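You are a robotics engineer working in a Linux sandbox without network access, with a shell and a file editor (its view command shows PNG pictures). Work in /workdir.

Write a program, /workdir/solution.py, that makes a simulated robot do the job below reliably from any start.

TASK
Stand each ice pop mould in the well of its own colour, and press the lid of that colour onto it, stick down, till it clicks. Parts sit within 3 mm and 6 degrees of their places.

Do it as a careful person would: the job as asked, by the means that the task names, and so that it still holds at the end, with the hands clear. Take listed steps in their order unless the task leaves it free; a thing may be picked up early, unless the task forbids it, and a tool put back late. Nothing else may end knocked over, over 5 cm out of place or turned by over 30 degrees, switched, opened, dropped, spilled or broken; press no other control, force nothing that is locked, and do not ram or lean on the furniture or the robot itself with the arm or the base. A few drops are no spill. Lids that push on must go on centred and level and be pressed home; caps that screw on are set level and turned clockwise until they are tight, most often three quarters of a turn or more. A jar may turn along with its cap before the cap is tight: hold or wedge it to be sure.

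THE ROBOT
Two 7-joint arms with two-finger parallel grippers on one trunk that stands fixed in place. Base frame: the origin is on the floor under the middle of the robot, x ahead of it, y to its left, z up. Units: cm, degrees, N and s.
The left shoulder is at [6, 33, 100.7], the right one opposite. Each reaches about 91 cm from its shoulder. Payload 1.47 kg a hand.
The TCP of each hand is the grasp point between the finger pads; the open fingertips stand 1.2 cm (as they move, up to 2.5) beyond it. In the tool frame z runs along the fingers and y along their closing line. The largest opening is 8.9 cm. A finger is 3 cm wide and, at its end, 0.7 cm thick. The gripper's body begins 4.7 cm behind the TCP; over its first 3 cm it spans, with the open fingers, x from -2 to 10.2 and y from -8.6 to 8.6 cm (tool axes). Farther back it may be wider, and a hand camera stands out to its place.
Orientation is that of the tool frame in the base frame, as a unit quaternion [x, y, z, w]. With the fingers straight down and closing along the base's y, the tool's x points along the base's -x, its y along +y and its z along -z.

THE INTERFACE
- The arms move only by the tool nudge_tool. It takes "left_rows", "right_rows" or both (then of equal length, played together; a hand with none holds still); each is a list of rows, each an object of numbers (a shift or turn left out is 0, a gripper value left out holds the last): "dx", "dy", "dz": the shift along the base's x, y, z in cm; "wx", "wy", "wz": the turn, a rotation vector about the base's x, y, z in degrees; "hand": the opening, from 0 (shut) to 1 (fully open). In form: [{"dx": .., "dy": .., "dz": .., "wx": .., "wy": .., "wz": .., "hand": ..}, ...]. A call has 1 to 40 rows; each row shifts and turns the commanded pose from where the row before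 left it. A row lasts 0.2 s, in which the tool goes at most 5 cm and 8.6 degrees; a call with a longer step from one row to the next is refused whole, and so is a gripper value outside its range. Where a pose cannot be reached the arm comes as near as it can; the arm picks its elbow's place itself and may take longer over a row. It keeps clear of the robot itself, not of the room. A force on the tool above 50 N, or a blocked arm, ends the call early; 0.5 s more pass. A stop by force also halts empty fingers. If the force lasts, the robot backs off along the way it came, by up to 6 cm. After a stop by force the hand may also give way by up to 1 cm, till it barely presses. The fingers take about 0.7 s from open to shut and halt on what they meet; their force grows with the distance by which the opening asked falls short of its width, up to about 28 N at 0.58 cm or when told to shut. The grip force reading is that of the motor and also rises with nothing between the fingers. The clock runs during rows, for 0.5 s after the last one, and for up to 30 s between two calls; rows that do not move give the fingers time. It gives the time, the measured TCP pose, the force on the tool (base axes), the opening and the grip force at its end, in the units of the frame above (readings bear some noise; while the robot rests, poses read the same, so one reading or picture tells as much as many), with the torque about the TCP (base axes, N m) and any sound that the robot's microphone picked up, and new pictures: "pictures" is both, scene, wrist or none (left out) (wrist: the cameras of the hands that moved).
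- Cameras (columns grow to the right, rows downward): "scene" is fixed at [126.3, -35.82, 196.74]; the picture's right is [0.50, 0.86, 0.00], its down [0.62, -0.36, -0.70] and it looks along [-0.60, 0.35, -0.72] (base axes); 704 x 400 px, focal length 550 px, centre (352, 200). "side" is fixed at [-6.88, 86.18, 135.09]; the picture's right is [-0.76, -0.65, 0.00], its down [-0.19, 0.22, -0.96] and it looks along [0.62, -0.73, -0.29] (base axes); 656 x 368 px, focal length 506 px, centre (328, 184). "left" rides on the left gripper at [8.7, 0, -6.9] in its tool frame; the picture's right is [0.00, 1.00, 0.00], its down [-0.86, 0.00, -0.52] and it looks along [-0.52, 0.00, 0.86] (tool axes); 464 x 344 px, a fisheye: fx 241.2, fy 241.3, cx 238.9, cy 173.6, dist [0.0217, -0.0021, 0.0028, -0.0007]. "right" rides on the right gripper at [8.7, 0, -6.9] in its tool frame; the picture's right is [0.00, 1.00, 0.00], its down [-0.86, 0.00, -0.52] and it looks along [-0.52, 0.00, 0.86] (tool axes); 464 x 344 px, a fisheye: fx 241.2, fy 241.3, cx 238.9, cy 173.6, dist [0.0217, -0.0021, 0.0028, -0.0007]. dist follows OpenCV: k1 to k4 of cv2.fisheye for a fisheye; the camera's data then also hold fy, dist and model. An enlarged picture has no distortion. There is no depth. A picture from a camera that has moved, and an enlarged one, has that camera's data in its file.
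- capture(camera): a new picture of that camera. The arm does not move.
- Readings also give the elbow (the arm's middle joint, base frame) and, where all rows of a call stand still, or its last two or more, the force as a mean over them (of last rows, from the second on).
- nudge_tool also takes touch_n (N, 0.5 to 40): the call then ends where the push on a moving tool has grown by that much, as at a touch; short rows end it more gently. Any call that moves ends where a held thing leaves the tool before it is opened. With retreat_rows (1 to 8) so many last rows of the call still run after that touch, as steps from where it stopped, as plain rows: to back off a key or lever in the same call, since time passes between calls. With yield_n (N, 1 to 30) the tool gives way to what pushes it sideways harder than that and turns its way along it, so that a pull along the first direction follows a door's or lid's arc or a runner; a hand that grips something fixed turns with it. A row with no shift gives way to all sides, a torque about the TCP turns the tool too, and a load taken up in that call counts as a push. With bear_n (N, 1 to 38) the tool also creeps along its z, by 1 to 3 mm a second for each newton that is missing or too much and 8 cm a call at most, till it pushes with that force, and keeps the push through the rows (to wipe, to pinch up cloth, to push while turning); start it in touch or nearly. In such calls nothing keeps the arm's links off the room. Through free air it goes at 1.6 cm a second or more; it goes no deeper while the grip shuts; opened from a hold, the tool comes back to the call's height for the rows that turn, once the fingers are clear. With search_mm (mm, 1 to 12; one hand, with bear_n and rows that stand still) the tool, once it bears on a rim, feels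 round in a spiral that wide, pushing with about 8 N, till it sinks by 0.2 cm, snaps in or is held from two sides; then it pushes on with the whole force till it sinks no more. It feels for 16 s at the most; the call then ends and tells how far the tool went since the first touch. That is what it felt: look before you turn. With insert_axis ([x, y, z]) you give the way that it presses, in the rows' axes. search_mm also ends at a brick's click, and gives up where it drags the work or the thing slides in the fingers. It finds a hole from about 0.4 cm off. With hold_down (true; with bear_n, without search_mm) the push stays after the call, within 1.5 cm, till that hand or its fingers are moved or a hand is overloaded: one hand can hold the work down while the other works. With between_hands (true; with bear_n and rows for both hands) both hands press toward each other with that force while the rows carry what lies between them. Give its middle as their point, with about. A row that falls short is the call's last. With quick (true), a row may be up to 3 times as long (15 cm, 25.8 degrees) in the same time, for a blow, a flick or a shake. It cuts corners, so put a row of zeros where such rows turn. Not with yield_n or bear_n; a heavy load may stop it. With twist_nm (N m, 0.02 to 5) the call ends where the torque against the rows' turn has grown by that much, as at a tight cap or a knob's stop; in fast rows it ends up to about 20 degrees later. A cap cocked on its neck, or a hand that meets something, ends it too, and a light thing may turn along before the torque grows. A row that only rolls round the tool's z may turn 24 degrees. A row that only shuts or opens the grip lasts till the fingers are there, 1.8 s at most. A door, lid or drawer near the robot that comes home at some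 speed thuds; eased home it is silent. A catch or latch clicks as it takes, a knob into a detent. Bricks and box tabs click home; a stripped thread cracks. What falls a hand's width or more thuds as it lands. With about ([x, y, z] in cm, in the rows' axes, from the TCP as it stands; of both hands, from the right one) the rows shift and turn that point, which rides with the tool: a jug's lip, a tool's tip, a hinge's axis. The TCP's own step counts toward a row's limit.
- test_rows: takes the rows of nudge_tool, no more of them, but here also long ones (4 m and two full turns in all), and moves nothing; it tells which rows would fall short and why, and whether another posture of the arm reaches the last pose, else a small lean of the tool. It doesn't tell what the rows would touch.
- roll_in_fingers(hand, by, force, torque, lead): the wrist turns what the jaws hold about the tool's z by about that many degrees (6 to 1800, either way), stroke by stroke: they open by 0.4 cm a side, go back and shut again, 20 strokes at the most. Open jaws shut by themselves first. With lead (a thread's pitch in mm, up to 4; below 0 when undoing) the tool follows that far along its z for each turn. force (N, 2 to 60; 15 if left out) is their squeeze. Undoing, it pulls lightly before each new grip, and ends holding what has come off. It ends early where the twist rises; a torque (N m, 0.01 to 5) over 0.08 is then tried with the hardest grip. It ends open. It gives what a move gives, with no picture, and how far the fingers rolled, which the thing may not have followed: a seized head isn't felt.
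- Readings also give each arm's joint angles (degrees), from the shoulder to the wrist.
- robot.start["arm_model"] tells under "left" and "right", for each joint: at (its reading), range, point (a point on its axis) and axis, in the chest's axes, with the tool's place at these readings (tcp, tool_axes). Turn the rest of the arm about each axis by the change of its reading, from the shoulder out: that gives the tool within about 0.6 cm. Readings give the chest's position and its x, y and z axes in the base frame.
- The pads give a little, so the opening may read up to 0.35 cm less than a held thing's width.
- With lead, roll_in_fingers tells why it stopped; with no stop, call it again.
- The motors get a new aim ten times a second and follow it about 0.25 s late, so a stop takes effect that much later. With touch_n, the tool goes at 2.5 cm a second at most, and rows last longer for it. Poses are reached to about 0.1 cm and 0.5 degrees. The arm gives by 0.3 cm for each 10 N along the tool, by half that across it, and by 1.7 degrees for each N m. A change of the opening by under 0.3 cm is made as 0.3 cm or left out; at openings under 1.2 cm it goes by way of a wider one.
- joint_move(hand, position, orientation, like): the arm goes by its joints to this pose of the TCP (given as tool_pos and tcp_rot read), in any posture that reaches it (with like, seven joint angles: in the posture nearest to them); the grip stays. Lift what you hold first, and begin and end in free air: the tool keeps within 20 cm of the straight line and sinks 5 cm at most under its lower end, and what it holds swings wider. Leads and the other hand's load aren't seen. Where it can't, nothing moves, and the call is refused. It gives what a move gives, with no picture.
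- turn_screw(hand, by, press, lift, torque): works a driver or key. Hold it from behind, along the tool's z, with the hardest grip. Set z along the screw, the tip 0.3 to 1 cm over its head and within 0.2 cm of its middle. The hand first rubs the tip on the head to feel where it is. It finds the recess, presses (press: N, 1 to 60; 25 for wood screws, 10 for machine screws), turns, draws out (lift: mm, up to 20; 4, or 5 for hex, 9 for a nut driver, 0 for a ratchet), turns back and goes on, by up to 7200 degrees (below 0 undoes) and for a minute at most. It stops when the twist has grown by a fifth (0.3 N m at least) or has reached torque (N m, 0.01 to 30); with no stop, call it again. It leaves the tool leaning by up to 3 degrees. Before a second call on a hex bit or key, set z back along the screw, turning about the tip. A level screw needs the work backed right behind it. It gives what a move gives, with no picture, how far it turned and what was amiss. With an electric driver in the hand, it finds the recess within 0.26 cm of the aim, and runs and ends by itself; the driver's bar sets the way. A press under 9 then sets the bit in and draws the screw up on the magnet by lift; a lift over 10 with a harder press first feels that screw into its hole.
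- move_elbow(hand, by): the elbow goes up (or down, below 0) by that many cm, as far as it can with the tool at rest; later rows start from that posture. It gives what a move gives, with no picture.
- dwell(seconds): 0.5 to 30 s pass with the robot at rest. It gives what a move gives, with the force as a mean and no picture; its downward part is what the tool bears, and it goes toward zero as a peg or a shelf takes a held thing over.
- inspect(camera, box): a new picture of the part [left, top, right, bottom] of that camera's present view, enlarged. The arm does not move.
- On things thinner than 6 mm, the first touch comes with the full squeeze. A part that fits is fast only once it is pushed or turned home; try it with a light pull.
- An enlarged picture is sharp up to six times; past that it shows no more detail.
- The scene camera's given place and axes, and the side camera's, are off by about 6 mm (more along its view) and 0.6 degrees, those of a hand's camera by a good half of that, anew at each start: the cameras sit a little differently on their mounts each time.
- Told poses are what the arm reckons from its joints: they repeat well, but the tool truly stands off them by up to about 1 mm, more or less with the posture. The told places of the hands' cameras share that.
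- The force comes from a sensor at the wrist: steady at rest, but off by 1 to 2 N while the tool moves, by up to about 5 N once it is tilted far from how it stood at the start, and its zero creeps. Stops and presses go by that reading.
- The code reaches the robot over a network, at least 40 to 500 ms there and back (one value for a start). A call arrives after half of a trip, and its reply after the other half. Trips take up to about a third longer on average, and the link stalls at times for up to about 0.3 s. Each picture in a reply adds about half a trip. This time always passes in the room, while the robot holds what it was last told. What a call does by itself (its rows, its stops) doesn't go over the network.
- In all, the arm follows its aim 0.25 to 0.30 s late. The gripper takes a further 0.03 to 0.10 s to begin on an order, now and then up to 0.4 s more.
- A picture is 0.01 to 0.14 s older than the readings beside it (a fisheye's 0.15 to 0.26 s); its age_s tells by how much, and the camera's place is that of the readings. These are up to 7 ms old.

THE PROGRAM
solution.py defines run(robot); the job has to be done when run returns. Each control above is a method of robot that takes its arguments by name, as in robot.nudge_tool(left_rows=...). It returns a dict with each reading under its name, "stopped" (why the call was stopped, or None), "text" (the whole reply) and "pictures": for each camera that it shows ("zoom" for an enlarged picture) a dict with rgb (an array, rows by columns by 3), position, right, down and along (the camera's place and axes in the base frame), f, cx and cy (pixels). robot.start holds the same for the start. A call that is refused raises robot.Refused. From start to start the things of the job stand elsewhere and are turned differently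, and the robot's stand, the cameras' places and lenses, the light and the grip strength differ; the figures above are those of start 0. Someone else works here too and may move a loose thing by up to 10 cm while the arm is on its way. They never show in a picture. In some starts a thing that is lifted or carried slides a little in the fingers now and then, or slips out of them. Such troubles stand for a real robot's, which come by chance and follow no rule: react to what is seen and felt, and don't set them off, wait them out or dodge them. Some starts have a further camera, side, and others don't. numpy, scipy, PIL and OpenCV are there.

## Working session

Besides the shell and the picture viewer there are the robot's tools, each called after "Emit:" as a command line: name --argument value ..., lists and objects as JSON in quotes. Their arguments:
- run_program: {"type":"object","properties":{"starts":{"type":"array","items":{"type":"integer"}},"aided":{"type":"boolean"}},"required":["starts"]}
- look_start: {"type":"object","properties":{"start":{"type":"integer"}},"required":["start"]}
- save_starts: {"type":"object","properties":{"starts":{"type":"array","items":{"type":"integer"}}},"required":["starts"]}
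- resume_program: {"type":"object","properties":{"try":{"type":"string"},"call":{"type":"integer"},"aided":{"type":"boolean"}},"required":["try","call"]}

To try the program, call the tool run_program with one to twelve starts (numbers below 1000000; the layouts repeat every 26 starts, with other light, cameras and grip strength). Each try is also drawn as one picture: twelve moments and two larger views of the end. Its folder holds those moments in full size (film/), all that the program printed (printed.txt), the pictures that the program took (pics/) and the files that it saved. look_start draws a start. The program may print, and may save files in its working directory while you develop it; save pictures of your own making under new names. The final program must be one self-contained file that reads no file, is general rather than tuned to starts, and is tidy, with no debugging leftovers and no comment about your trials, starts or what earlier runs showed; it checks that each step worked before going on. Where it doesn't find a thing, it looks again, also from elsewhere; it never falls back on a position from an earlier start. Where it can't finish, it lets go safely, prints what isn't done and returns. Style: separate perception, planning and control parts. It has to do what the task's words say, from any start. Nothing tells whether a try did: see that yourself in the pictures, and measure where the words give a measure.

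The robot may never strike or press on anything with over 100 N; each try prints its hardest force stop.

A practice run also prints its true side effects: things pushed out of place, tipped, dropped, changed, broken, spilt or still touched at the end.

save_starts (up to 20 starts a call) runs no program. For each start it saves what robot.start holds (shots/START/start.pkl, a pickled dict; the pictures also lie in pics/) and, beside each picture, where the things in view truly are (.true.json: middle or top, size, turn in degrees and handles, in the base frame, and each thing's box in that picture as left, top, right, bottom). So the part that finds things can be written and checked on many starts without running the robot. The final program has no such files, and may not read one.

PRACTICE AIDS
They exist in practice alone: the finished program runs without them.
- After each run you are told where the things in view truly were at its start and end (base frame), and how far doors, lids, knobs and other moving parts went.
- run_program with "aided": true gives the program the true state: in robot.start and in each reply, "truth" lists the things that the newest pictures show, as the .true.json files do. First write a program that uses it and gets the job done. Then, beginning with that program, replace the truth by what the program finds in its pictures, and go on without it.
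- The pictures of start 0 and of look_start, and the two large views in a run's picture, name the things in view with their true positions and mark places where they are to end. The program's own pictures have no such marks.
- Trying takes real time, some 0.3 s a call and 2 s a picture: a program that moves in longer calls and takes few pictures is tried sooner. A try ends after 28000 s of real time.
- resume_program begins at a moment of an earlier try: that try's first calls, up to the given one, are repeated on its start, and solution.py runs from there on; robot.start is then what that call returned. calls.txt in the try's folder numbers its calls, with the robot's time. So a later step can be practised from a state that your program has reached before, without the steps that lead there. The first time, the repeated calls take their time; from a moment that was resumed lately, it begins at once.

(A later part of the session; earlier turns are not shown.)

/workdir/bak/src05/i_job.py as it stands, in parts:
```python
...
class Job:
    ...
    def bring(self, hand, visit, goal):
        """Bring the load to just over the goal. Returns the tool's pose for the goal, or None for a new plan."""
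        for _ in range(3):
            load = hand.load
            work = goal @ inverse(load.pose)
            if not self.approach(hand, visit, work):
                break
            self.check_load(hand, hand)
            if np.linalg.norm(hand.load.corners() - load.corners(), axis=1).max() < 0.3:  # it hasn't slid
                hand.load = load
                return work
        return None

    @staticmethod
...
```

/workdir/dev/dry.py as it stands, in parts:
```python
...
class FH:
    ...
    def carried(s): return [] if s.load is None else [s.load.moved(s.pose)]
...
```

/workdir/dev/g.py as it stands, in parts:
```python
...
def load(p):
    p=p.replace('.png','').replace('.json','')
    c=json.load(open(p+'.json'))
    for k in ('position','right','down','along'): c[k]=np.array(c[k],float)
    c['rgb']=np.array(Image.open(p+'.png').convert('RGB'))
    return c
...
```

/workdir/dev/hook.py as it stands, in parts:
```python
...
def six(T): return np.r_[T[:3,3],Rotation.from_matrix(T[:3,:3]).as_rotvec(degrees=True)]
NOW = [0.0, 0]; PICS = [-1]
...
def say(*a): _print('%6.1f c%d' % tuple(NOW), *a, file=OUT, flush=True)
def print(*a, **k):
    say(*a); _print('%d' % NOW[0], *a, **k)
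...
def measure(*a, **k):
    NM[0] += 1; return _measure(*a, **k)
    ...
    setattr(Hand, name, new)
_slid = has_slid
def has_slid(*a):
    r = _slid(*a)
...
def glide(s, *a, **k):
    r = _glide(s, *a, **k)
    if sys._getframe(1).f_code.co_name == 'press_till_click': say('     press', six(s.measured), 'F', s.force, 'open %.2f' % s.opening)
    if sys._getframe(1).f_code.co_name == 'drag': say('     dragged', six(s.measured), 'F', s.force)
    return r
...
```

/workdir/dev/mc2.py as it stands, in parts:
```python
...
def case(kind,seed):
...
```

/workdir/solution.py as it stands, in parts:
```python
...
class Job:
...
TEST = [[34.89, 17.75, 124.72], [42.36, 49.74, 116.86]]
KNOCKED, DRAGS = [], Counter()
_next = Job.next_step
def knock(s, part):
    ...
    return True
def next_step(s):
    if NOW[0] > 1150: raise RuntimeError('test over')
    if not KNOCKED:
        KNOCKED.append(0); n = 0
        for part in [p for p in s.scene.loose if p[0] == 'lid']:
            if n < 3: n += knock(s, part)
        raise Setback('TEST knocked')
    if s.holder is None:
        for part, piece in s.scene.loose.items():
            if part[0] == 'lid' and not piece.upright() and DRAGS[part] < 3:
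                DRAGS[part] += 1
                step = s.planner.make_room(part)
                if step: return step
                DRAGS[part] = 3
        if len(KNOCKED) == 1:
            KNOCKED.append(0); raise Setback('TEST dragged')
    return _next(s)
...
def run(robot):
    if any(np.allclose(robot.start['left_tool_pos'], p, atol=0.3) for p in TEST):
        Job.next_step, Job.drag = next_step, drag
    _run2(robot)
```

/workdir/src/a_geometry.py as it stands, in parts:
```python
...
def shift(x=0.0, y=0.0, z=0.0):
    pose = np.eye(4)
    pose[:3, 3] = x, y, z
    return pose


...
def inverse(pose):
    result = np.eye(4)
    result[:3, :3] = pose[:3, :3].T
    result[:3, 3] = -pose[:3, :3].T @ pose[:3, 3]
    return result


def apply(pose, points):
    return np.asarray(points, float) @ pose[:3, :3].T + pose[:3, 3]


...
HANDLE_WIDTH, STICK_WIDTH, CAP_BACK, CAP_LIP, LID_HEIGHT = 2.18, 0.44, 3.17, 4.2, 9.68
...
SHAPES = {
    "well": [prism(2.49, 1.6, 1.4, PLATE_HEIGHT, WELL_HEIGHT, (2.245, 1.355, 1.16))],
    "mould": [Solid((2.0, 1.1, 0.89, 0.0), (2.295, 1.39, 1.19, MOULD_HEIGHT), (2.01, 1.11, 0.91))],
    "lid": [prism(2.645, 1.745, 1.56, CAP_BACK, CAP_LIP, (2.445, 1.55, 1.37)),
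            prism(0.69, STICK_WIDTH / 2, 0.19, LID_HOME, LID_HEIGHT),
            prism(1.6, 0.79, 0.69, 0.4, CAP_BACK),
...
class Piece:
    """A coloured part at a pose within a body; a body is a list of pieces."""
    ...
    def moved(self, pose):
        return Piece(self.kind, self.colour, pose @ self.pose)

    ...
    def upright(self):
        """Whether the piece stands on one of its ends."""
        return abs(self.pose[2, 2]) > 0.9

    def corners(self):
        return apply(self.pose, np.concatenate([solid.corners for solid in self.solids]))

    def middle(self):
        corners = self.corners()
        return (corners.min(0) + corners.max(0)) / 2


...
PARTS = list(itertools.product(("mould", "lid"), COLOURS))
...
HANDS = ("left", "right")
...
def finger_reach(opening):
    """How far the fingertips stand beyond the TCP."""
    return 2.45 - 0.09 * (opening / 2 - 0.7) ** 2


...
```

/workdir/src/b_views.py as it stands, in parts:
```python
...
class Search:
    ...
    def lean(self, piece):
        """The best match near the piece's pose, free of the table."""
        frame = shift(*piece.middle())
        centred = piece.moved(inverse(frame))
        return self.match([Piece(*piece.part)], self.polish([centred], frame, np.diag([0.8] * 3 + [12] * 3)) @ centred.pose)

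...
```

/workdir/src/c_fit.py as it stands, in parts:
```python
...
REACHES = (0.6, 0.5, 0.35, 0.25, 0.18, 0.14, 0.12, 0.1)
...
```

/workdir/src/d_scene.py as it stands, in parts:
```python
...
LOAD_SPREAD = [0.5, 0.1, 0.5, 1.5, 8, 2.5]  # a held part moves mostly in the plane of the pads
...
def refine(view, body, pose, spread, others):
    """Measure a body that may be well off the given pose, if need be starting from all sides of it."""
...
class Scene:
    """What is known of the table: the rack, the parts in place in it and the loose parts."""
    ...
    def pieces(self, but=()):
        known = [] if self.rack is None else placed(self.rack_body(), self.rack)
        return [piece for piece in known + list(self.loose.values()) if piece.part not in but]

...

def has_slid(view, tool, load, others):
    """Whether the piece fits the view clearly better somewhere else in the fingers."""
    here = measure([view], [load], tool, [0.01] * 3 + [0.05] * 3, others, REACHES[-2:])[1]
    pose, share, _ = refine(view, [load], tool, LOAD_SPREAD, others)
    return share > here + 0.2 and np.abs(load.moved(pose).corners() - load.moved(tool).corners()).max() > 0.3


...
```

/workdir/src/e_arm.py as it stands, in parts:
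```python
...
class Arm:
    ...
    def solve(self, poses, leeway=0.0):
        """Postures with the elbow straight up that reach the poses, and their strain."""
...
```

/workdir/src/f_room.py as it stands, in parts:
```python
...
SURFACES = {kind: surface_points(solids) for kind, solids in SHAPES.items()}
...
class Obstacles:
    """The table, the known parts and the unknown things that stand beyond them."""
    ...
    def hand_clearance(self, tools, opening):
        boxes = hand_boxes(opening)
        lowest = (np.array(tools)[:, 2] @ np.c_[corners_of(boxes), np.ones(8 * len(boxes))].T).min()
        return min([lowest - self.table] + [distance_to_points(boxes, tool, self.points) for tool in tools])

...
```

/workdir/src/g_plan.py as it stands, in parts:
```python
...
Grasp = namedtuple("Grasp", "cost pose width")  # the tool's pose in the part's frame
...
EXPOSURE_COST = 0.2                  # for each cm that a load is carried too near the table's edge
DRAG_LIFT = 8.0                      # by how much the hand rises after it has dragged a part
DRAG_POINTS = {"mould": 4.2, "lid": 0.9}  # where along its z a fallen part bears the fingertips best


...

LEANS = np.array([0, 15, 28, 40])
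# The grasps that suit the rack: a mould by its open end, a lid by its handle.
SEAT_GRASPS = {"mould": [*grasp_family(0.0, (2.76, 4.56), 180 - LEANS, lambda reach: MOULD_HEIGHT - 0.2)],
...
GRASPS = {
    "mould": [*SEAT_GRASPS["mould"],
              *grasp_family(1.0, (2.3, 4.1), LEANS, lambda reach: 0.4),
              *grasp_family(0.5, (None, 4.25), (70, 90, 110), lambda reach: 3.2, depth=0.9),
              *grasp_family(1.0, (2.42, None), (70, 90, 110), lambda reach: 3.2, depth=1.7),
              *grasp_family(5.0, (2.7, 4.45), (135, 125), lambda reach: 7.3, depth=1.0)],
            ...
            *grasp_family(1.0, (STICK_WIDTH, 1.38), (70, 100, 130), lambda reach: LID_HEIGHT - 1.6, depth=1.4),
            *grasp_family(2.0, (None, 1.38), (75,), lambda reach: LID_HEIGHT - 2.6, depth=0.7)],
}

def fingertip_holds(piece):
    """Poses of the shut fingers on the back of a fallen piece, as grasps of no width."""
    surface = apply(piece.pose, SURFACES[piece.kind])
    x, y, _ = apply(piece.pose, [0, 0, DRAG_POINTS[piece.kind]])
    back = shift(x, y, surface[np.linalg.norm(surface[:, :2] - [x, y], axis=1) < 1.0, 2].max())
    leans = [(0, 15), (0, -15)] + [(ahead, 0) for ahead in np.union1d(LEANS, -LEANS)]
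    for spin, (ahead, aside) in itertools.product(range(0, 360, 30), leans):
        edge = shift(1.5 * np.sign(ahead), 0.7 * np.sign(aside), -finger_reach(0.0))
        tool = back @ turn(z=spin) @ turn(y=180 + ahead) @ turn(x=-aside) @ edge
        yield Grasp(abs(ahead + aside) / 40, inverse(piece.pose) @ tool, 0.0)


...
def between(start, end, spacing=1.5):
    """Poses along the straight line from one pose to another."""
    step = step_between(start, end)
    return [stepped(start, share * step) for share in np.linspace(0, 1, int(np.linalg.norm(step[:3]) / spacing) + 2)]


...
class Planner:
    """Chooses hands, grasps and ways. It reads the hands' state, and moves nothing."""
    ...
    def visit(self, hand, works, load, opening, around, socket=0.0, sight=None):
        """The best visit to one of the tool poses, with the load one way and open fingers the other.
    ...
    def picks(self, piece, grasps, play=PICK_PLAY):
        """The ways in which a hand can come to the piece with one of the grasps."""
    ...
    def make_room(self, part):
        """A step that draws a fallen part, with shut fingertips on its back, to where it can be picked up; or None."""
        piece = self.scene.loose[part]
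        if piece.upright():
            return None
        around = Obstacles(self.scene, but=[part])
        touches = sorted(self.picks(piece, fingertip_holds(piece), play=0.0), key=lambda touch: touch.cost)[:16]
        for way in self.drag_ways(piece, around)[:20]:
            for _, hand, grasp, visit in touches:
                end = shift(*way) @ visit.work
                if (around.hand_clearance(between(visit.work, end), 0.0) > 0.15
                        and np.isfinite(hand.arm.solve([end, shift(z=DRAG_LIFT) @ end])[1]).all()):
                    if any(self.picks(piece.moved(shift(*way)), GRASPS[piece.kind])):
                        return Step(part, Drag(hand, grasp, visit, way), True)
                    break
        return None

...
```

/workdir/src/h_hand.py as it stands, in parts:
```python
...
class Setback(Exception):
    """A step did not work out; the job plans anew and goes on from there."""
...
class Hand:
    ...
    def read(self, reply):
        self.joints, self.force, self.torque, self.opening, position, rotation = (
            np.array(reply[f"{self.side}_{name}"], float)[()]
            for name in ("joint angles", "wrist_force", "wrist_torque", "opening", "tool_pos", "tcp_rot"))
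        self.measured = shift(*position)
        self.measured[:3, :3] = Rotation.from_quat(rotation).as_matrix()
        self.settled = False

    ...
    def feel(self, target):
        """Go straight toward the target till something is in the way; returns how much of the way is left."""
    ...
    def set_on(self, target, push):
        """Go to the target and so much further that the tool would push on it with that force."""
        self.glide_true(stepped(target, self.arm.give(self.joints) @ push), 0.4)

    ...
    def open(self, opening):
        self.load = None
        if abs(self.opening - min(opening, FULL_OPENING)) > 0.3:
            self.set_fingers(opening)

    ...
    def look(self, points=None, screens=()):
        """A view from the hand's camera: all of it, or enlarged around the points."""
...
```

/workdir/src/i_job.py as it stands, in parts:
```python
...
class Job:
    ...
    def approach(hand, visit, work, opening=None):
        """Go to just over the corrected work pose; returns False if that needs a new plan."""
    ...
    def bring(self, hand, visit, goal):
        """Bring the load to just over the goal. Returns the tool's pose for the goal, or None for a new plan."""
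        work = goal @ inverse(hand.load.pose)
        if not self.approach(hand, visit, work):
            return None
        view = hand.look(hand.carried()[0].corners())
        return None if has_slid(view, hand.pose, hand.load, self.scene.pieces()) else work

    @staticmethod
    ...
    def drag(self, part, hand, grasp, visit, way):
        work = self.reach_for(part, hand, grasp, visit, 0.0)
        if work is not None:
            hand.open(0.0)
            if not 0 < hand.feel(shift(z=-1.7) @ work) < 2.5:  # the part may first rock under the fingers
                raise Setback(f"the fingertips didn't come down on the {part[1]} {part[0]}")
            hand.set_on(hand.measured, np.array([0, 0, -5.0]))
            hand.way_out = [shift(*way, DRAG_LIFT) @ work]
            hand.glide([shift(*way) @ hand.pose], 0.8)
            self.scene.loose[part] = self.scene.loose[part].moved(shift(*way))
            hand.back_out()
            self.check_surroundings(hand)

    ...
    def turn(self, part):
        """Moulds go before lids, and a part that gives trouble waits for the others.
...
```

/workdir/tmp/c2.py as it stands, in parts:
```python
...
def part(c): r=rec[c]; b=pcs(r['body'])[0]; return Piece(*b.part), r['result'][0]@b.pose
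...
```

```bash
cd /workdir && python3 - <<'EOF'
import re
def sub(path, old, new):
    s = open(path).read(); assert s.count(old) == 1, (path, old, s.count(old)); open(path, 'w').write(s.replace(old, new))
g='src/g_plan.py'
sub(g, '''DRAG_LIFT = 8.0                      # by how much the hand rises after it has dragged a part
DRAG_POINTS = {"mould": 4.2, "lid": 0.9}  # where along its z a fallen part bears the fingertips best
''', '''DRAG_LIFT = 8.0                      # by how much the hand rises after it has dragged a mould
''')
sub(g, '''LEANS = np.array([0, 15, 28, 40])
''', '''def flange_grasps(cost):
    """Pinches of a lid's cap by its two faces, from all round; they need no room beside a lid that lies."""
    neck, width = SHAPES["lid"][2].upper, CAP_LIP - CAP_BACK
    for angle, roll in itertools.product(range(0, 360, 18), (90, -90)):
        outward = turn(z=angle)
        distance = (neck @ outward[:3, 0]).max() + 0.15 + finger_reach(width)
        yield Grasp(cost, outward @ shift(distance, 0, CAP_BACK + width / 2) @ turn(y=-90) @ turn(z=roll), width)


LEANS = np.array([0, 15, 28, 40])
''')
sub(g, '''lambda reach: LID_HEIGHT - 2.6, depth=0.7)],
''', '''lambda reach: LID_HEIGHT - 2.6, depth=0.7),
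            *flange_grasps(4.0)],
''')
sub(g, '''    """Poses of the shut fingers on the back of a fallen piece, as grasps of no width."""
    surface = apply(piece.pose, SURFACES[piece.kind])
    x, y, _ = apply(piece.pose, [0, 0, DRAG_POINTS[piece.kind]])
''', '''    """Poses of the shut fingers on the back of a fallen mould, as grasps of no width."""
    surface, (x, y, _) = apply(piece.pose, SURFACES["mould"]), piece.middle()
''')
sub(g, '''        """A step that draws a fallen part, with shut fingertips on its back, to where it can be picked up; or None."""
        piece = self.scene.loose[part]
        if piece.upright():
''', '''        """A step that draws a fallen mould, with shut fingertips on its back, to where it can be picked up; or None."""
        piece = self.scene.loose[part]
        if piece.kind != "mould" or piece.upright():
''')
sub('src/d_scene.py', '''def has_slid(view, tool, load, others):
    """Whether the piece fits the view clearly better somewhere else in the fingers."""
    here = measure([view], [load], tool, [0.01] * 3 + [0.05] * 3, others, REACHES[-2:])[1]
    pose, share, _ = refine(view, [load], tool, LOAD_SPREAD, others)
    return share > here + 0.2 and np.abs(load.moved(pose).corners() - load.moved(tool).corners()).max() > 0.3
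''', '''def slid_load(view, tool, load, others):
    """The piece in the tool's frame if it fits the view clearly better somewhere else in the fingers, or None."""
    here = measure([view], [load], tool, [0.01] * 3 + [0.05] * 3, others, REACHES[-2:])[1]
    pose, share, _ = refine(view, [load], tool, LOAD_SPREAD, others)
    slid = load.moved(inverse(tool) @ pose)
    return slid if share > here + 0.2 and np.abs(slid.corners() - load.corners()).max() > 0.3 else None
''')
j='src/i_job.py'
sub(j, '''        work = goal @ inverse(hand.load.pose)
        if not self.approach(hand, visit, work):
            return None
        view = hand.look(hand.carried()[0].corners())
        return None if has_slid(view, hand.pose, hand.load, self.scene.pieces()) else work
''', '''        for _ in range(3):
            work = goal @ inverse(hand.load.pose)
            if not self.approach(hand, visit, work):
                break
            view = hand.look(hand.carried()[0].corners())
            slid = slid_load(view, hand.pose, hand.load, self.scene.pieces())
            if slid is None:
                return work
            hand.load = slid
        return None
''')
sub(j, '''            if not 0 < hand.feel(shift(z=-1.7) @ work) < 2.5:  # the part may first rock under the fingers
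                raise Setback(f"the fingertips didn't come down on the {part[1]} {part[0]}")
            hand.set_on(hand.measured, np.array([0, 0, -5.0]))
            hand.way_out = [shift(*way, DRAG_LIFT) @ work]
            hand.glide([shift(*way) @ hand.pose], 0.8)
            self.scene.loose[part]''', '''            if not 0 < hand.feel(shift(z=-1.0) @ work) < 1.8:
                raise Setback(f"the fingertips didn't come down on the {part[1]} {part[0]}")
            hand.set_on(hand.measured, np.array([0, 0, -5.0]))
            caught = hand.glide([shift(*way) @ hand.pose], 0.5, touch_n=10.0)
            hand.way_out = [shift(z=DRAG_LIFT) @ hand.pose]
            if caught:
                raise Setback(f"the {part[1]} {part[0]} caught on something")
            self.scene.loose[part]''')
sub('dev/hook.py', '''_slid = has_slid
def has_slid(*a):''', '''_slid = slid_load
def slid_load(*a):''')
EOF
cat dev/build.sh; head -12 dev/h.py
(OMP_NUM_THREADS=1 timeout 500 python3 dev/mc2.py lid 0 12 > tmp/m1.txt 2>&1 &) ; OMP_NUM_THREADS=1 timeout 500 python3 dev/mc2.py lid 12 12 > tmp/m2.txt 2>&1; sleep 5; cat tmp/m1.txt tmp/m2.txt
```

```text
#!/bin/bash
# build.sh [extra files]: solution.py = src + extras
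cd /workdir; cat src/[a-z]_*.py "$@" > solution.py; python -m py_compile solution.py && wc -l solution.py
import glob,pickle,time,sys
exec(''.join(open(f).read() for f in sorted(glob.glob('/workdir/src/[a-z]_*.py'))))
from PIL import Image
np.set_printoptions(suppress=True,precision=2,linewidth=170)
def overlay(v,pieces,others=(),sc=1.5,reach=.1):
    im=cv2.resize(v.rgb,None,fx=sc,fy=sc,interpolation=cv2.INTER_CUBIC)
    for p in pieces:
        P,k,n=edge_points(v,p,list(pieces)+list(others))
        for q,kk in zip(v.project(P),k): cv2.circle(im,tuple(np.round((q+.5)*sc-.5).astype(int)),1,[(0,255,255),(255,255,255),(255,255,255),(0,255,0)][kk],-1)
    return im
def sheet(ims,cols,out='/workdir/tmp/m.png'):
    h=max(i.shape[0] for i in ims);w=max(i.shape[1] for i in ims)
0 17 on 0 rest 3 [ 64. -21.] [-7. 12.] dir -111 7s lg: Rs3>s~~~ 28(2.0)
1 9 on 4 rest 1 [64. 11.] [-7. 11.] dir 57 8s ly: Ls2>s~~~ 40(1.2)
2 16 on 2 rest 2 [ 55. -19.] [ 7. -7.] dir 98 38s lg: !NONE
3 16 on 4 rest 2 [57. -3.] [10.  8.] dir -11 15s ly: Re15>s~ 15(0.6)
4 14 on 4 rest 1 [43. -3.] [-6.  9.] dir -75 20s ly: Ls12>e~ 0(0.3)
5 13 on 4 rest 1 [71. -3.] [-6. -6.] dir -162 7s lp: !NONE
6 8 on 1 rest 4 [63.  8.] [ 6. -8.] dir 104 7s lr: Ls40>e~ 15(0.8)
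7 18 on 3 rest 1 [62. -9.] [  6. -13.] dir 43 9s lr: Rs2>s~ 15(0.6)
12 12 on 0 rest 1 [ 78. -11.] [ 3. 15.] dir -173 4s lb: !NONE
13 17 on 4 rest 1 [ 58. -24.] [-0. 15.] dir -157 12s lb: Rs2>s~ 15(1.9)
14 3 on 3 rest 4 [67. 19.] [ 9. 14.] dir -13 22s lb: Rs56 RELAY38(0.6) Le8>s~ 15(1.6)
15 18 on 1 rest 2 [48. 20.] [-5. 17.] dir 78 10s lg: Le15>s~ 15(0.6)
16 10 on 0 rest 1 [69. 10.] [  5. -15.] dir 150 3s lp: Ls28>e~ 28(0.3)
17 14 on 3 rest 1 [ 52. -29.] [  7. -16.] dir -91 23s lg: Rs22>e~ 0(2.5)
18 17 on 1 rest 1 [63.  6.] [ -7. -14.] dir -10 9s lg: Ls2>s~ 0(2.0)
19 11 on 1 rest 1 [68.  1.] [-6. 13.] dir -15 6s lb: Le12>s~ 15(0.5)
20 17 on 0 rest 2 [ 64. -16.] [-7.  8.] dir -95 9s lp: Rs15>e~ 28(0.4)
21 6 on 3 rest 1 [61.  7.] [-8.  1.] dir 55 13s ly: Le8>s~ 0(1.6)
22 15 on 0 rest 2 [51. -6.] [-6. -2.] dir 117 13s lb: Ls23>e~ 0(0.4)
23 0 on 3 rest 2 [60.  5.] [ 8. -1.] dir 59 13s lp: Ls0>e~ 15(0.4)
bad 1
```

```bash
cd /workdir && sleep 20; tail -5 tmp/m1.txt; cat > tmp/f9.py <<'EOF'
exec(open('/workdir/dev/mc2.py').read().split("if __name__=='__main__':\n    kind")[0])
for seed in map(int,sys.argv[1:]):
    i,lay,part,seated,zone,r,k=case('lid',seed)
    start=pickle.load(open(f'/workdir/shots/{i%20}/start.pkl','rb'))
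    sc=Scene(); sc.rack=lay['rack']; sc.loose={p:Piece(*p,lay[p]) for p in PARTS}; sc.zone=zone
    for p in seated: sc.seated.add(p); sc.loose.pop(p,None)
    H=[FH(start,s) for s in HANDS]; pl=Planner(sc,H); piece=sc.loose[part]
    print(seed,part,'rack',six(sc.rack) if 'six' in globals() else sc.rack[:3,3], 'axis',piece.pose[:3,2])
    for p in pl.picks(piece,GRASPS['lid']): print('  ',p.hand.side,'%.2f'%p.grasp.width,'%.1f'%p.cost,lean(p.visit.work))
    around=Obstacles(sc,but=[part])
    for g in flange_grasps(4):
        w=piece.pose@g.pose
        if w[2,2]<-0.5: print('    fl',lean(w),'clear %.2f'%around.hand_clearance(between(shift(z=4)@w,w),g.width+2),[np.isfinite(h.arm.solve([w])[1]).all() for h in H])
EOF
OMP_NUM_THREADS=1 python3 tmp/f9.py 2 5 12
```

```text
8 14 on 1 rest 3 [ 46. -27.] [  1. -15.] dir 2 36s ly: Rs38~ RELAY55(0.5) Ls2>s~ 0(0.4)
9 8 on 3 rest 3 [ 54. -15.] [-1. 16.] dir -174 9s lr: Ls49~~~>s~~~ 15(0.6)
10 15 on 2 rest 2 [41.  7.] [-6. 15.] dir -147 12s lb: Le35~>s~ 0(0.5)
11 2 on 3 rest 1 [58. -9.] [-9. 12.] dir -90 8s ly: Rs2>s~ 15(0.8)
bad 2
2 ('lid', 'green') rack [ 47.58 -12.45  90.     0.     0.     5.09] axis [-0.14  0.96 -0.26]
    fl 55 clear -1.64 [np.True_, np.True_]
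    fl 55 clear -1.77 [np.True_, np.True_]
    fl 39 clear -2.93 [np.True_, np.True_]
    fl 39 clear -2.93 [np.True_, np.True_]
    fl 23 clear -1.69 [np.True_, np.True_]
    fl 23 clear -1.69 [np.True_, np.True_]
    fl 15 clear -0.90 [np.True_, np.True_]
    fl 15 clear -1.22 [np.True_, np.True_]
    fl 23 clear 1.97 [np.False_, np.True_]
    fl 23 clear -0.34 [np.False_, np.True_]
    fl 39 clear 1.57 [np.False_, np.False_]
    fl 39 clear 1.57 [np.False_, np.False_]
    fl 55 clear -1.77 [np.False_, np.False_]
    fl 55 clear 1.03 [np.False_, np.False_]
5 ('lid', 'pink') rack [ 63.25  -1.45  90.     0.     0.   125.59] axis [-0.93 -0.3   0.21]
    fl 55 clear 1.16 [np.False_, np.False_]
    fl 55 clear -1.72 [np.False_, np.False_]
    fl 38 clear 1.70 [np.False_, np.False_]
    fl 38 clear 1.70 [np.False_, np.False_]
    fl 22 clear 1.78 [np.False_, np.False_]
    fl 22 clear 1.78 [np.False_, np.False_]
    fl 12 clear 0.96 [np.False_, np.False_]
    fl 12 clear 0.96 [np.False_, np.False_]
    fl 22 clear -0.62 [np.False_, np.False_]
    fl 22 clear -0.62 [np.False_, np.False_]
    fl 38 clear -1.47 [np.True_, np.False_]
    fl 38 clear -1.47 [np.True_, np.False_]
    fl 55 clear -1.72 [np.True_, np.False_]
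    fl 55 clear -1.63 [np.True_, np.False_]
12 ('lid', 'blue') rack [ 62.63  -8.68  90.     0.     0.   -88.93] axis [-0.97 -0.12  0.21]
    fl 55 clear 1.16 [np.False_, np.False_]
    fl 55 clear -1.72 [np.False_, np.False_]
    fl 38 clear 1.70 [np.False_, np.False_]
    fl 38 clear 1.70 [np.False_, np.False_]
    fl 22 clear 1.73 [np.False_, np.False_]
    fl 22 clear 1.73 [np.False_, np.False_]
    fl 12 clear 0.93 [np.False_, np.False_]
    fl 12 clear 0.93 [np.False_, np.False_]
    fl 22 clear 0.69 [np.False_, np.False_]
    fl 22 clear 0.69 [np.False_, np.False_]
    fl 38 clear 0.37 [np.False_, np.False_]
    fl 38 clear 0.37 [np.False_, np.False_]
    fl 55 clear -1.72 [np.False_, np.False_]
    fl 55 clear 0.29 [np.False_, np.False_]
```

```bash
cd /workdir && python3 - <<'EOF'
import pickle
T=[[round(float(x),2) for x in pickle.load(open(f'shots/{n}/start.pkl','rb'))['left_tool_pos']] for n in (3,7,10,14,16,18)]
s=open('dev/knock.py').read()
head=s[s.index('KNOCKED, DRAGS'):s.index('def next_step(s):')]
open('dev/knock.py','w').write(f'''

# ---- development test: tip lids over and pick them by the flange ----
TEST = {T}
'''+head+'''FLANGE = [g for g in GRASPS['lid'] if abs(g.width - 1.03) < 0.01]; ALL = GRASPS['lid']
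_picks = Planner.picks
def picks(s, piece, grasps, **k):
    if grasps is ALL and piece is s.scene.loose.get(piece.part) and not piece.upright() and DRAGS[piece.part] < 2:
        found = list(_picks(s, piece, FLANGE, **k))
        if found: return found
    return _picks(s, piece, grasps, **k)
_take = Job.take
def take(hand, work, part, grasp):
    if abs(grasp.width - 1.03) < 0.01: DRAGS[part] += 1; say('FLANGE', part)
    return _take(hand, work, part, grasp)
def next_step(s):
    if NOW[0] > 1400: raise RuntimeError('test over')
    if not KNOCKED:
        KNOCKED.append(0); n = 0
        for part in [p for p in s.scene.loose if p[0] == 'lid']:
            if n < 3: n += knock(s, part)
        raise Setback('TEST knocked')
    return _next(s)
_run2 = run
def run(robot):
    if any(np.allclose(robot.start['left_tool_pos'], p, atol=0.3) for p in TEST):
        Job.next_step, Job.take, Planner.picks = next_step, staticmethod(take), picks
    _run2(robot)
''')
EOF
cat dev/knock.py | head -8; cp -r src bak/src11; dev/build.sh dev/hook.py dev/knock.py && python3 -m pyflakes solution.py 2>/dev/null | head; (OMP_NUM_THREADS=1 timeout 400 python3 dev/mc2.py mould 0 6 > tmp/m1.txt 2>&1 &); OMP_NUM_THREADS=1 timeout 400 python3 dev/dry.py tmp/layouts.pkl 4; sleep 10; cat tmp/m1.txt
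```

```text
# ---- development test: tip lids over and pick them by the flange ----
TEST = [[34.89, 17.75, 124.72], [42.36, 49.74, 116.86], [35.86, 15.83, 117.9], [42.01, 50.48, 115.54], [43.43, 47.24, 121.96], [34.73, 18.15, 118.52]]
KNOCKED, DRAGS = [], Counter()
_next = Job.next_step
def knock(s, part):
    piece = s.scene.loose[part]
2251 solution.py
4 True over front: <0 0.00 <4 0.11 mean 9.0  53s [52.  1.] -17 mb: Ls15 15(0.2) | mg: Rs15 15(0.8) | my: Ls15 15(0.7) | mr: Le15 15(0.2) | mp: Ls15(low 10) 15(0.9) | lb: Rs0~>e~ 15(0.7) | lg: Rs15~>s~ 0(1.9) | lr: Rs15~>s~ 0(1.2) | ly: Rs0~>s~ 0(1.7) | lp: Rs0~>s~ 15(2.2)
0 17 on 0 rest 2 [64.  5.] [ -8. -13.] dir -177 3s mg: Ls43 45(0.5)
1 9 on 4 rest 1 [65. 12.] [-7. 12.] dir 57 11s my: Le33>s>s~ 28(0.8)
2 16 on 2 rest 1 [ 57. -25.] [  8. -13.] dir -70 7s mg: Re2>e 15(0.3)
3 16 on 4 rest 1 [ 56. -24.] [  7. -12.] dir 106 8s my: Re2>e 15(0.3)
4 14 on 4 rest 1 [43.  3.] [-7. 14.] dir -120 7s my: Le22(EXPOSED 9)>e~ 0(0.2)
```

Emit:
run_program --starts '[3,7,10,14,16,18,108,109,113,115,116,117]'

```text
start 3: the program ran to its end; ended at 663 s after 343 calls; force stops 0; side effects: none; picture: runs/025_start3/film.png
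truly, at the start (base frame, cm): 
truly, at the end (base frame, cm): ice pop stand middle [55.9, 7.3, 92.1], turned -99.0 degrees; ice pop mould middle [57.3, 16.0, 95.2], turned 80.0 degrees; ice pop mould middle [56.6, 11.6, 95.2], turned -100.0 degrees; ice pop mould middle [56.0, 7.3, 95.2], turned 81.0 degrees; ice pop mould middle [55.3, 2.9, 95.2], turned -99.0 degrees; ice pop mould middle [54.5, -1.4, 95.2], turned -100.0 degrees; ice pop lid middle [57.3, 16.0, 98.1], turned 81.0 degrees; ice pop lid middle [56.6, 11.6, 98.1], turned 80.0 degrees; ice pop lid middle [56.0, 7.3, 98.1], turned -99.0 degrees; ice pop lid middle [55.3, 2.9, 98.1], turned -99.0 degrees; ice pop lid middle [54.5, -1.4, 98.1], turned -101.0 degrees
129 Setback: TEST knocked.
662 All done.

start 7: the program ran to its end; ended at 705 s after 378 calls; force stops 0; side effects: none; picture: runs/025_start7/film.png
truly, at the start (base frame, cm): 
truly, at the end (base frame, cm): ice pop stand middle [56.0, -12.3, 92.1], turned -102.0 degrees; ice pop mould middle [57.7, -3.7, 95.2], turned -101.0 degrees; ice pop mould middle [56.9, -7.9, 95.2], turned 78.0 degrees; ice pop mould middle [56.0, -12.3, 95.2], turned -102.0 degrees; ice pop mould middle [55.1, -16.5, 95.2], turned -101.0 degrees; ice pop mould middle [54.2, -20.9, 95.2], turned 78.0 degrees; ice pop lid middle [57.7, -3.7, 98.1], turned -100.0 degrees; ice pop lid middle [56.9, -7.9, 98.1], turned 78.0 degrees; ice pop lid middle [56.0, -12.3, 98.1], turned 78.0 degrees; ice pop lid middle [55.1, -16.5, 98.1], turned -101.0 degrees; ice pop lid middle [54.2, -20.9, 98.1], turned 79.0 degrees
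113 Setback: TEST knocked.
666 Setback: the green lid didn't click.
704 All done.

start 10: the program ran to its end; ended at 846 s after 361 calls; force stops 0; side effects: none; picture: runs/025_start10/film.png
truly, at the start (base frame, cm): 
truly, at the end (base frame, cm): ice pop stand middle [57.7, -1.9, 92.1], turned 29.0 degrees; ice pop mould middle [50.0, -6.1, 95.2], turned 29.0 degrees; ice pop mould middle [53.8, -4.1, 95.2], turned 29.0 degrees; ice pop mould middle [57.7, -1.9, 95.2], turned 29.0 degrees; ice pop mould middle [61.5, 0.2, 95.2], turned 29.0 degrees; ice pop mould middle [65.4, 2.3, 95.2], turned 29.0 degrees; ice pop lid middle [50.0, -6.1, 98.1], turned 29.0 degrees; ice pop lid middle [53.8, -4.1, 98.1], turned 29.0 degrees; ice pop lid middle [57.7, -1.9, 98.1], turned 28.0 degrees; ice pop lid middle [61.5, 0.2, 98.1], turned 29.0 degrees; ice pop lid middle [65.4, 2.3, 98.1], turned -152.0 degrees
139 Setback: TEST knocked.
846 All done.

start 14: the program ran to its end; ended at 663 s after 338 calls; force stops 0; side effects: none; picture: runs/025_start14/film.png
truly, at the start (base frame, cm): 
truly, at the end (base frame, cm): ice pop stand middle [47.8, -12.2, 92.1], turned -97.0 degrees; ice pop mould middle [48.9, -3.5, 95.2], turned 83.0 degrees; ice pop mould middle [48.3, -7.8, 95.2], turned -97.0 degrees; ice pop mould middle [47.7, -12.2, 95.2], turned -97.0 degrees; ice pop mould middle [47.2, -16.6, 95.2], turned -97.0 degrees; ice pop mould middle [46.6, -21.0, 95.2], turned 83.0 degrees; ice pop lid middle [48.9, -3.5, 98.1], turned -98.0 degrees; ice pop lid middle [48.3, -7.8, 98.1], turned -98.0 degrees; ice pop lid middle [47.7, -12.2, 98.1], turned -97.0 degrees; ice pop lid middle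 [47.2, -16.6, 98.1], turned -97.0 degrees; ice pop lid middle [46.6, -21.0, 98.1], turned -97.0 degrees; walnut middle [70.1, -36.4, 91.2], turned 116.0 degrees; walnut middle [70.0, -32.5, 91.4], turned 125.0 degrees
111 Setback: TEST knocked.
662 All done.

start 16: the program ran to its end; ended at 622 s after 339 calls; force stops 0; side effects: none; picture: runs/025_start16/film.png
truly, at the start (base frame, cm): 
truly, at the end (base frame, cm): ice pop stand middle [48.2, -12.7, 92.1], turned -83.0 degrees; ice pop mould middle [47.1, -4.1, 95.2], turned -83.0 degrees; ice pop mould middle [47.6, -8.4, 95.2], turned -83.0 degrees; ice pop mould middle [48.2, -12.8, 95.2], turned 98.0 degrees; ice pop mould middle [48.8, -17.1, 95.2], turned 97.0 degrees; ice pop mould middle [49.3, -21.4, 95.2], turned -82.0 degrees; ice pop lid middle [47.1, -4.1, 98.1], turned 97.0 degrees; ice pop lid middle [47.6, -8.4, 98.1], turned -83.0 degrees; ice pop lid middle [48.2, -12.8, 98.1], turned -82.0 degrees; ice pop lid middle [48.8, -17.1, 98.1], turned -83.0 degrees; ice pop lid middle [49.3, -21.4, 98.1], turned -82.0 degrees; walnut middle [70.1, -36.4, 91.2], turned 116.0 degrees; walnut middle [70.0, -32.5, 91.4], turned 125.0 degrees
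123 Setback: TEST knocked.
621 All done.

start 18: the program ran to its end; ended at 724 s after 354 calls; force stops 0; side effects: none; picture: runs/025_start18/film.png
truly, at the start (base frame, cm): 
truly, at the end (base frame, cm): ice pop stand middle [54.3, 3.7, 92.1], turned -85.0 degrees; ice pop mould middle [53.5, 12.4, 95.2], turned 95.0 degrees; ice pop mould middle [53.9, 8.1, 95.2], turned -85.0 degrees; ice pop mould middle [54.3, 3.7, 95.2], turned 95.0 degrees; ice pop mould middle [54.6, -0.7, 95.2], turned 95.0 degrees; ice pop mould middle [55.2, -5.1, 95.2], turned 96.0 degrees; ice pop lid middle [53.5, 12.4, 98.1], turned -85.0 degrees; ice pop lid middle [53.9, 8.1, 98.1], turned -86.0 degrees; ice pop lid middle [54.3, 3.7, 98.1], turned 94.0 degrees; ice pop lid middle [54.6, -0.7, 98.1], turned -85.0 degrees; ice pop lid middle [55.2, -5.1, 98.1], turned -85.0 degrees
130 Setback: TEST knocked.
357 Setback: the red lid slipped out of the right hand.
724 All done.

start 108: the program ran to its end; ended at 581 s after 322 calls; force stops 0; side effects: none; picture: runs/025_start108/film.png
truly, at the start (base frame, cm): 
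truly, at the end (base frame, cm): ice pop stand middle [52.2, 1.1, 92.1], turned -107.0 degrees; ice pop mould middle [54.8, 9.6, 95.2], turned -107.0 degrees; ice pop mould middle [53.4, 5.4, 95.2], turned -107.0 degrees; ice pop mould middle [52.2, 1.1, 95.2], turned -107.0 degrees; ice pop mould middle [50.8, -3.0, 95.2], turned 73.0 degrees; ice pop mould middle [49.6, -7.2, 95.2], turned 73.0 degrees; ice pop lid middle [54.8, 9.6, 98.1], turned -107.0 degrees; ice pop lid middle [53.4, 5.4, 98.1], turned 73.0 degrees; ice pop lid middle [52.2, 1.1, 98.1], turned 74.0 degrees; ice pop lid middle [50.8, -3.0, 98.1], turned -106.0 degrees; ice pop lid middle [49.6, -7.2, 98.1], turned -108.0 degrees
556 Setback: the pink lid didn't click.
580 All done.

start 109: the program ran to its end; ended at 558 s after 299 calls; force stops 0; side effects: none; picture: runs/025_start109/film.png
truly, at the start (base frame, cm): 
truly, at the end (base frame, cm): ice pop stand middle [58.8, -16.4, 92.1], turned 180.0 degrees; ice pop mould middle [67.7, -16.4, 95.2], turned 180.0 degrees; ice pop mould middle [63.2, -16.4, 95.2], turned 180.0 degrees; ice pop mould middle [58.9, -16.5, 95.2], turned 180.0 degrees; ice pop mould middle [54.4, -16.4, 95.2], turned 180.0 degrees; ice pop mould middle [50.0, -16.3, 95.2], turned 180.0 degrees; ice pop lid middle [67.7, -16.4, 98.1], turned -1.0 degrees; ice pop lid middle [63.2, -16.4, 98.1], turned -1.0 degrees; ice pop lid middle [58.9, -16.5, 98.1], turned -179.0 degrees; ice pop lid middle [54.4, -16.4, 98.1], turned -180.0 degrees; ice pop lid middle [50.0, -16.3, 98.1], turned -180.0 degrees
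558 All done.

start 113: the program ran to its end; ended at 578 s after 286 calls; force stops 0; side effects: none; picture: runs/025_start113/film.png
truly, at the start (base frame, cm): 
truly, at the end (base frame, cm): ice pop stand middle [68.5, -1.6, 92.1], turned -108.0 degrees; ice pop mould middle [71.2, 6.7, 95.2], turned -110.0 degrees; ice pop mould middle [69.8, 2.6, 95.2], turned -109.0 degrees; ice pop mould middle [68.4, -1.6, 95.2], turned -109.0 degrees; ice pop mould middle [67.0, -5.8, 95.2], turned 72.0 degrees; ice pop mould middle [65.7, -9.9, 95.2], turned -108.0 degrees; ice pop lid middle [71.2, 6.7, 98.1], turned 70.0 degrees; ice pop lid middle [69.8, 2.6, 98.1], turned 71.0 degrees; ice pop lid middle [68.4, -1.6, 98.1], turned 71.0 degrees; ice pop lid middle [67.0, -5.8, 98.1], turned 71.0 degrees; ice pop lid middle [65.6, -9.9, 98.1], turned 71.0 degrees
577 All done.

start 115: the program ran to its end; ended at 572 s after 295 calls; force stops 0; side effects: none; picture: runs/025_start115/film.png
truly, at the start (base frame, cm): 
truly, at the end (base frame, cm): ice pop stand middle [64.3, -14.1, 92.1], turned -134.0 degrees; ice pop mould middle [70.3, -7.7, 95.2], turned 46.0 degrees; ice pop mould middle [67.3, -10.9, 95.2], turned -134.0 degrees; ice pop mould middle [64.2, -14.1, 95.2], turned 46.0 degrees; ice pop mould middle [61.2, -17.3, 95.2], turned 46.0 degrees; ice pop mould middle [58.2, -20.4, 95.2], turned 46.0 degrees; ice pop lid middle [70.3, -7.7, 98.1], turned 47.0 degrees; ice pop lid middle [67.3, -10.9, 98.1], turned 47.0 degrees; ice pop lid middle [64.2, -14.1, 98.1], turned 47.0 degrees; ice pop lid middle [61.2, -17.3, 98.1], turned 47.0 degrees; ice pop lid middle [58.2, -20.4, 98.1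], turned 47.0 degrees
572 All done.

start 116: the program ran to its end; ended at 964 s after 416 calls; force stops 0; side effects: none; picture: runs/025_start116/film.png
truly, at the start (base frame, cm): 
truly, at the end (base frame, cm): ice pop stand middle [62.3, -8.9, 92.1], turned -177.0 degrees; ice pop mould middle [71.1, -8.4, 95.2], turned -177.0 degrees; ice pop mould middle [66.8, -8.7, 95.2], turned -177.0 degrees; ice pop mould middle [62.3, -8.9, 95.2], turned 3.0 degrees; ice pop mould middle [57.9, -9.1, 95.2], turned 3.0 degrees; ice pop mould middle [53.6, -9.3, 95.2], turned -177.0 degrees; ice pop lid middle [71.1, -8.4, 98.1], turned 3.0 degrees; ice pop lid middle [66.8, -8.7, 98.1], turned 3.0 degrees; ice pop lid middle [62.3, -8.9, 98.1], turned -177.0 degrees; ice pop lid middle [57.9, -9.1, 98.1], turned 3.0 degrees; ice pop lid middle [53.6, -9.3, 98.1], turned 3.0 degrees
95 Setback: the blue mould slipped out of the left hand.
152 Setback: the yellow mould slipped out of the left hand.
582 Setback: the left hand has no clear way.
582 Setback: the left hand has no clear way.
689 Setback: the green lid slipped out of the right hand.
964 All done.

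start 117: the program ran to its end; ended at 591 s after 290 calls; force stops 0; side effects: none; picture: runs/025_start117/film.png
truly, at the start (base frame, cm): 
truly, at the end (base frame, cm): ice pop stand middle [64.0, -1.0, 92.1], turned 36.0 degrees; ice pop mould middle [56.9, -6.2, 95.2], turned -144.0 degrees; ice pop mould middle [60.6, -3.6, 95.2], turned -144.0 degrees; ice pop mould middle [64.0, -1.0, 95.2], turned 36.0 degrees; ice pop mould middle [67.6, 1.6, 95.2], turned 36.0 degrees; ice pop mould middle [71.2, 4.2, 95.2], turned -144.0 degrees; ice pop lid middle [56.9, -6.2, 98.1], turned -144.0 degrees; ice pop lid middle [60.6, -3.6, 98.1], turned 36.0 degrees; ice pop lid middle [64.0, -1.0, 98.1], turned 36.0 degrees; ice pop lid middle [67.6, 1.6, 98.1], turned 37.0 degrees; ice pop lid middle [71.2, 4.2, 98.1], turned 36.0 degrees
591 All done.
```

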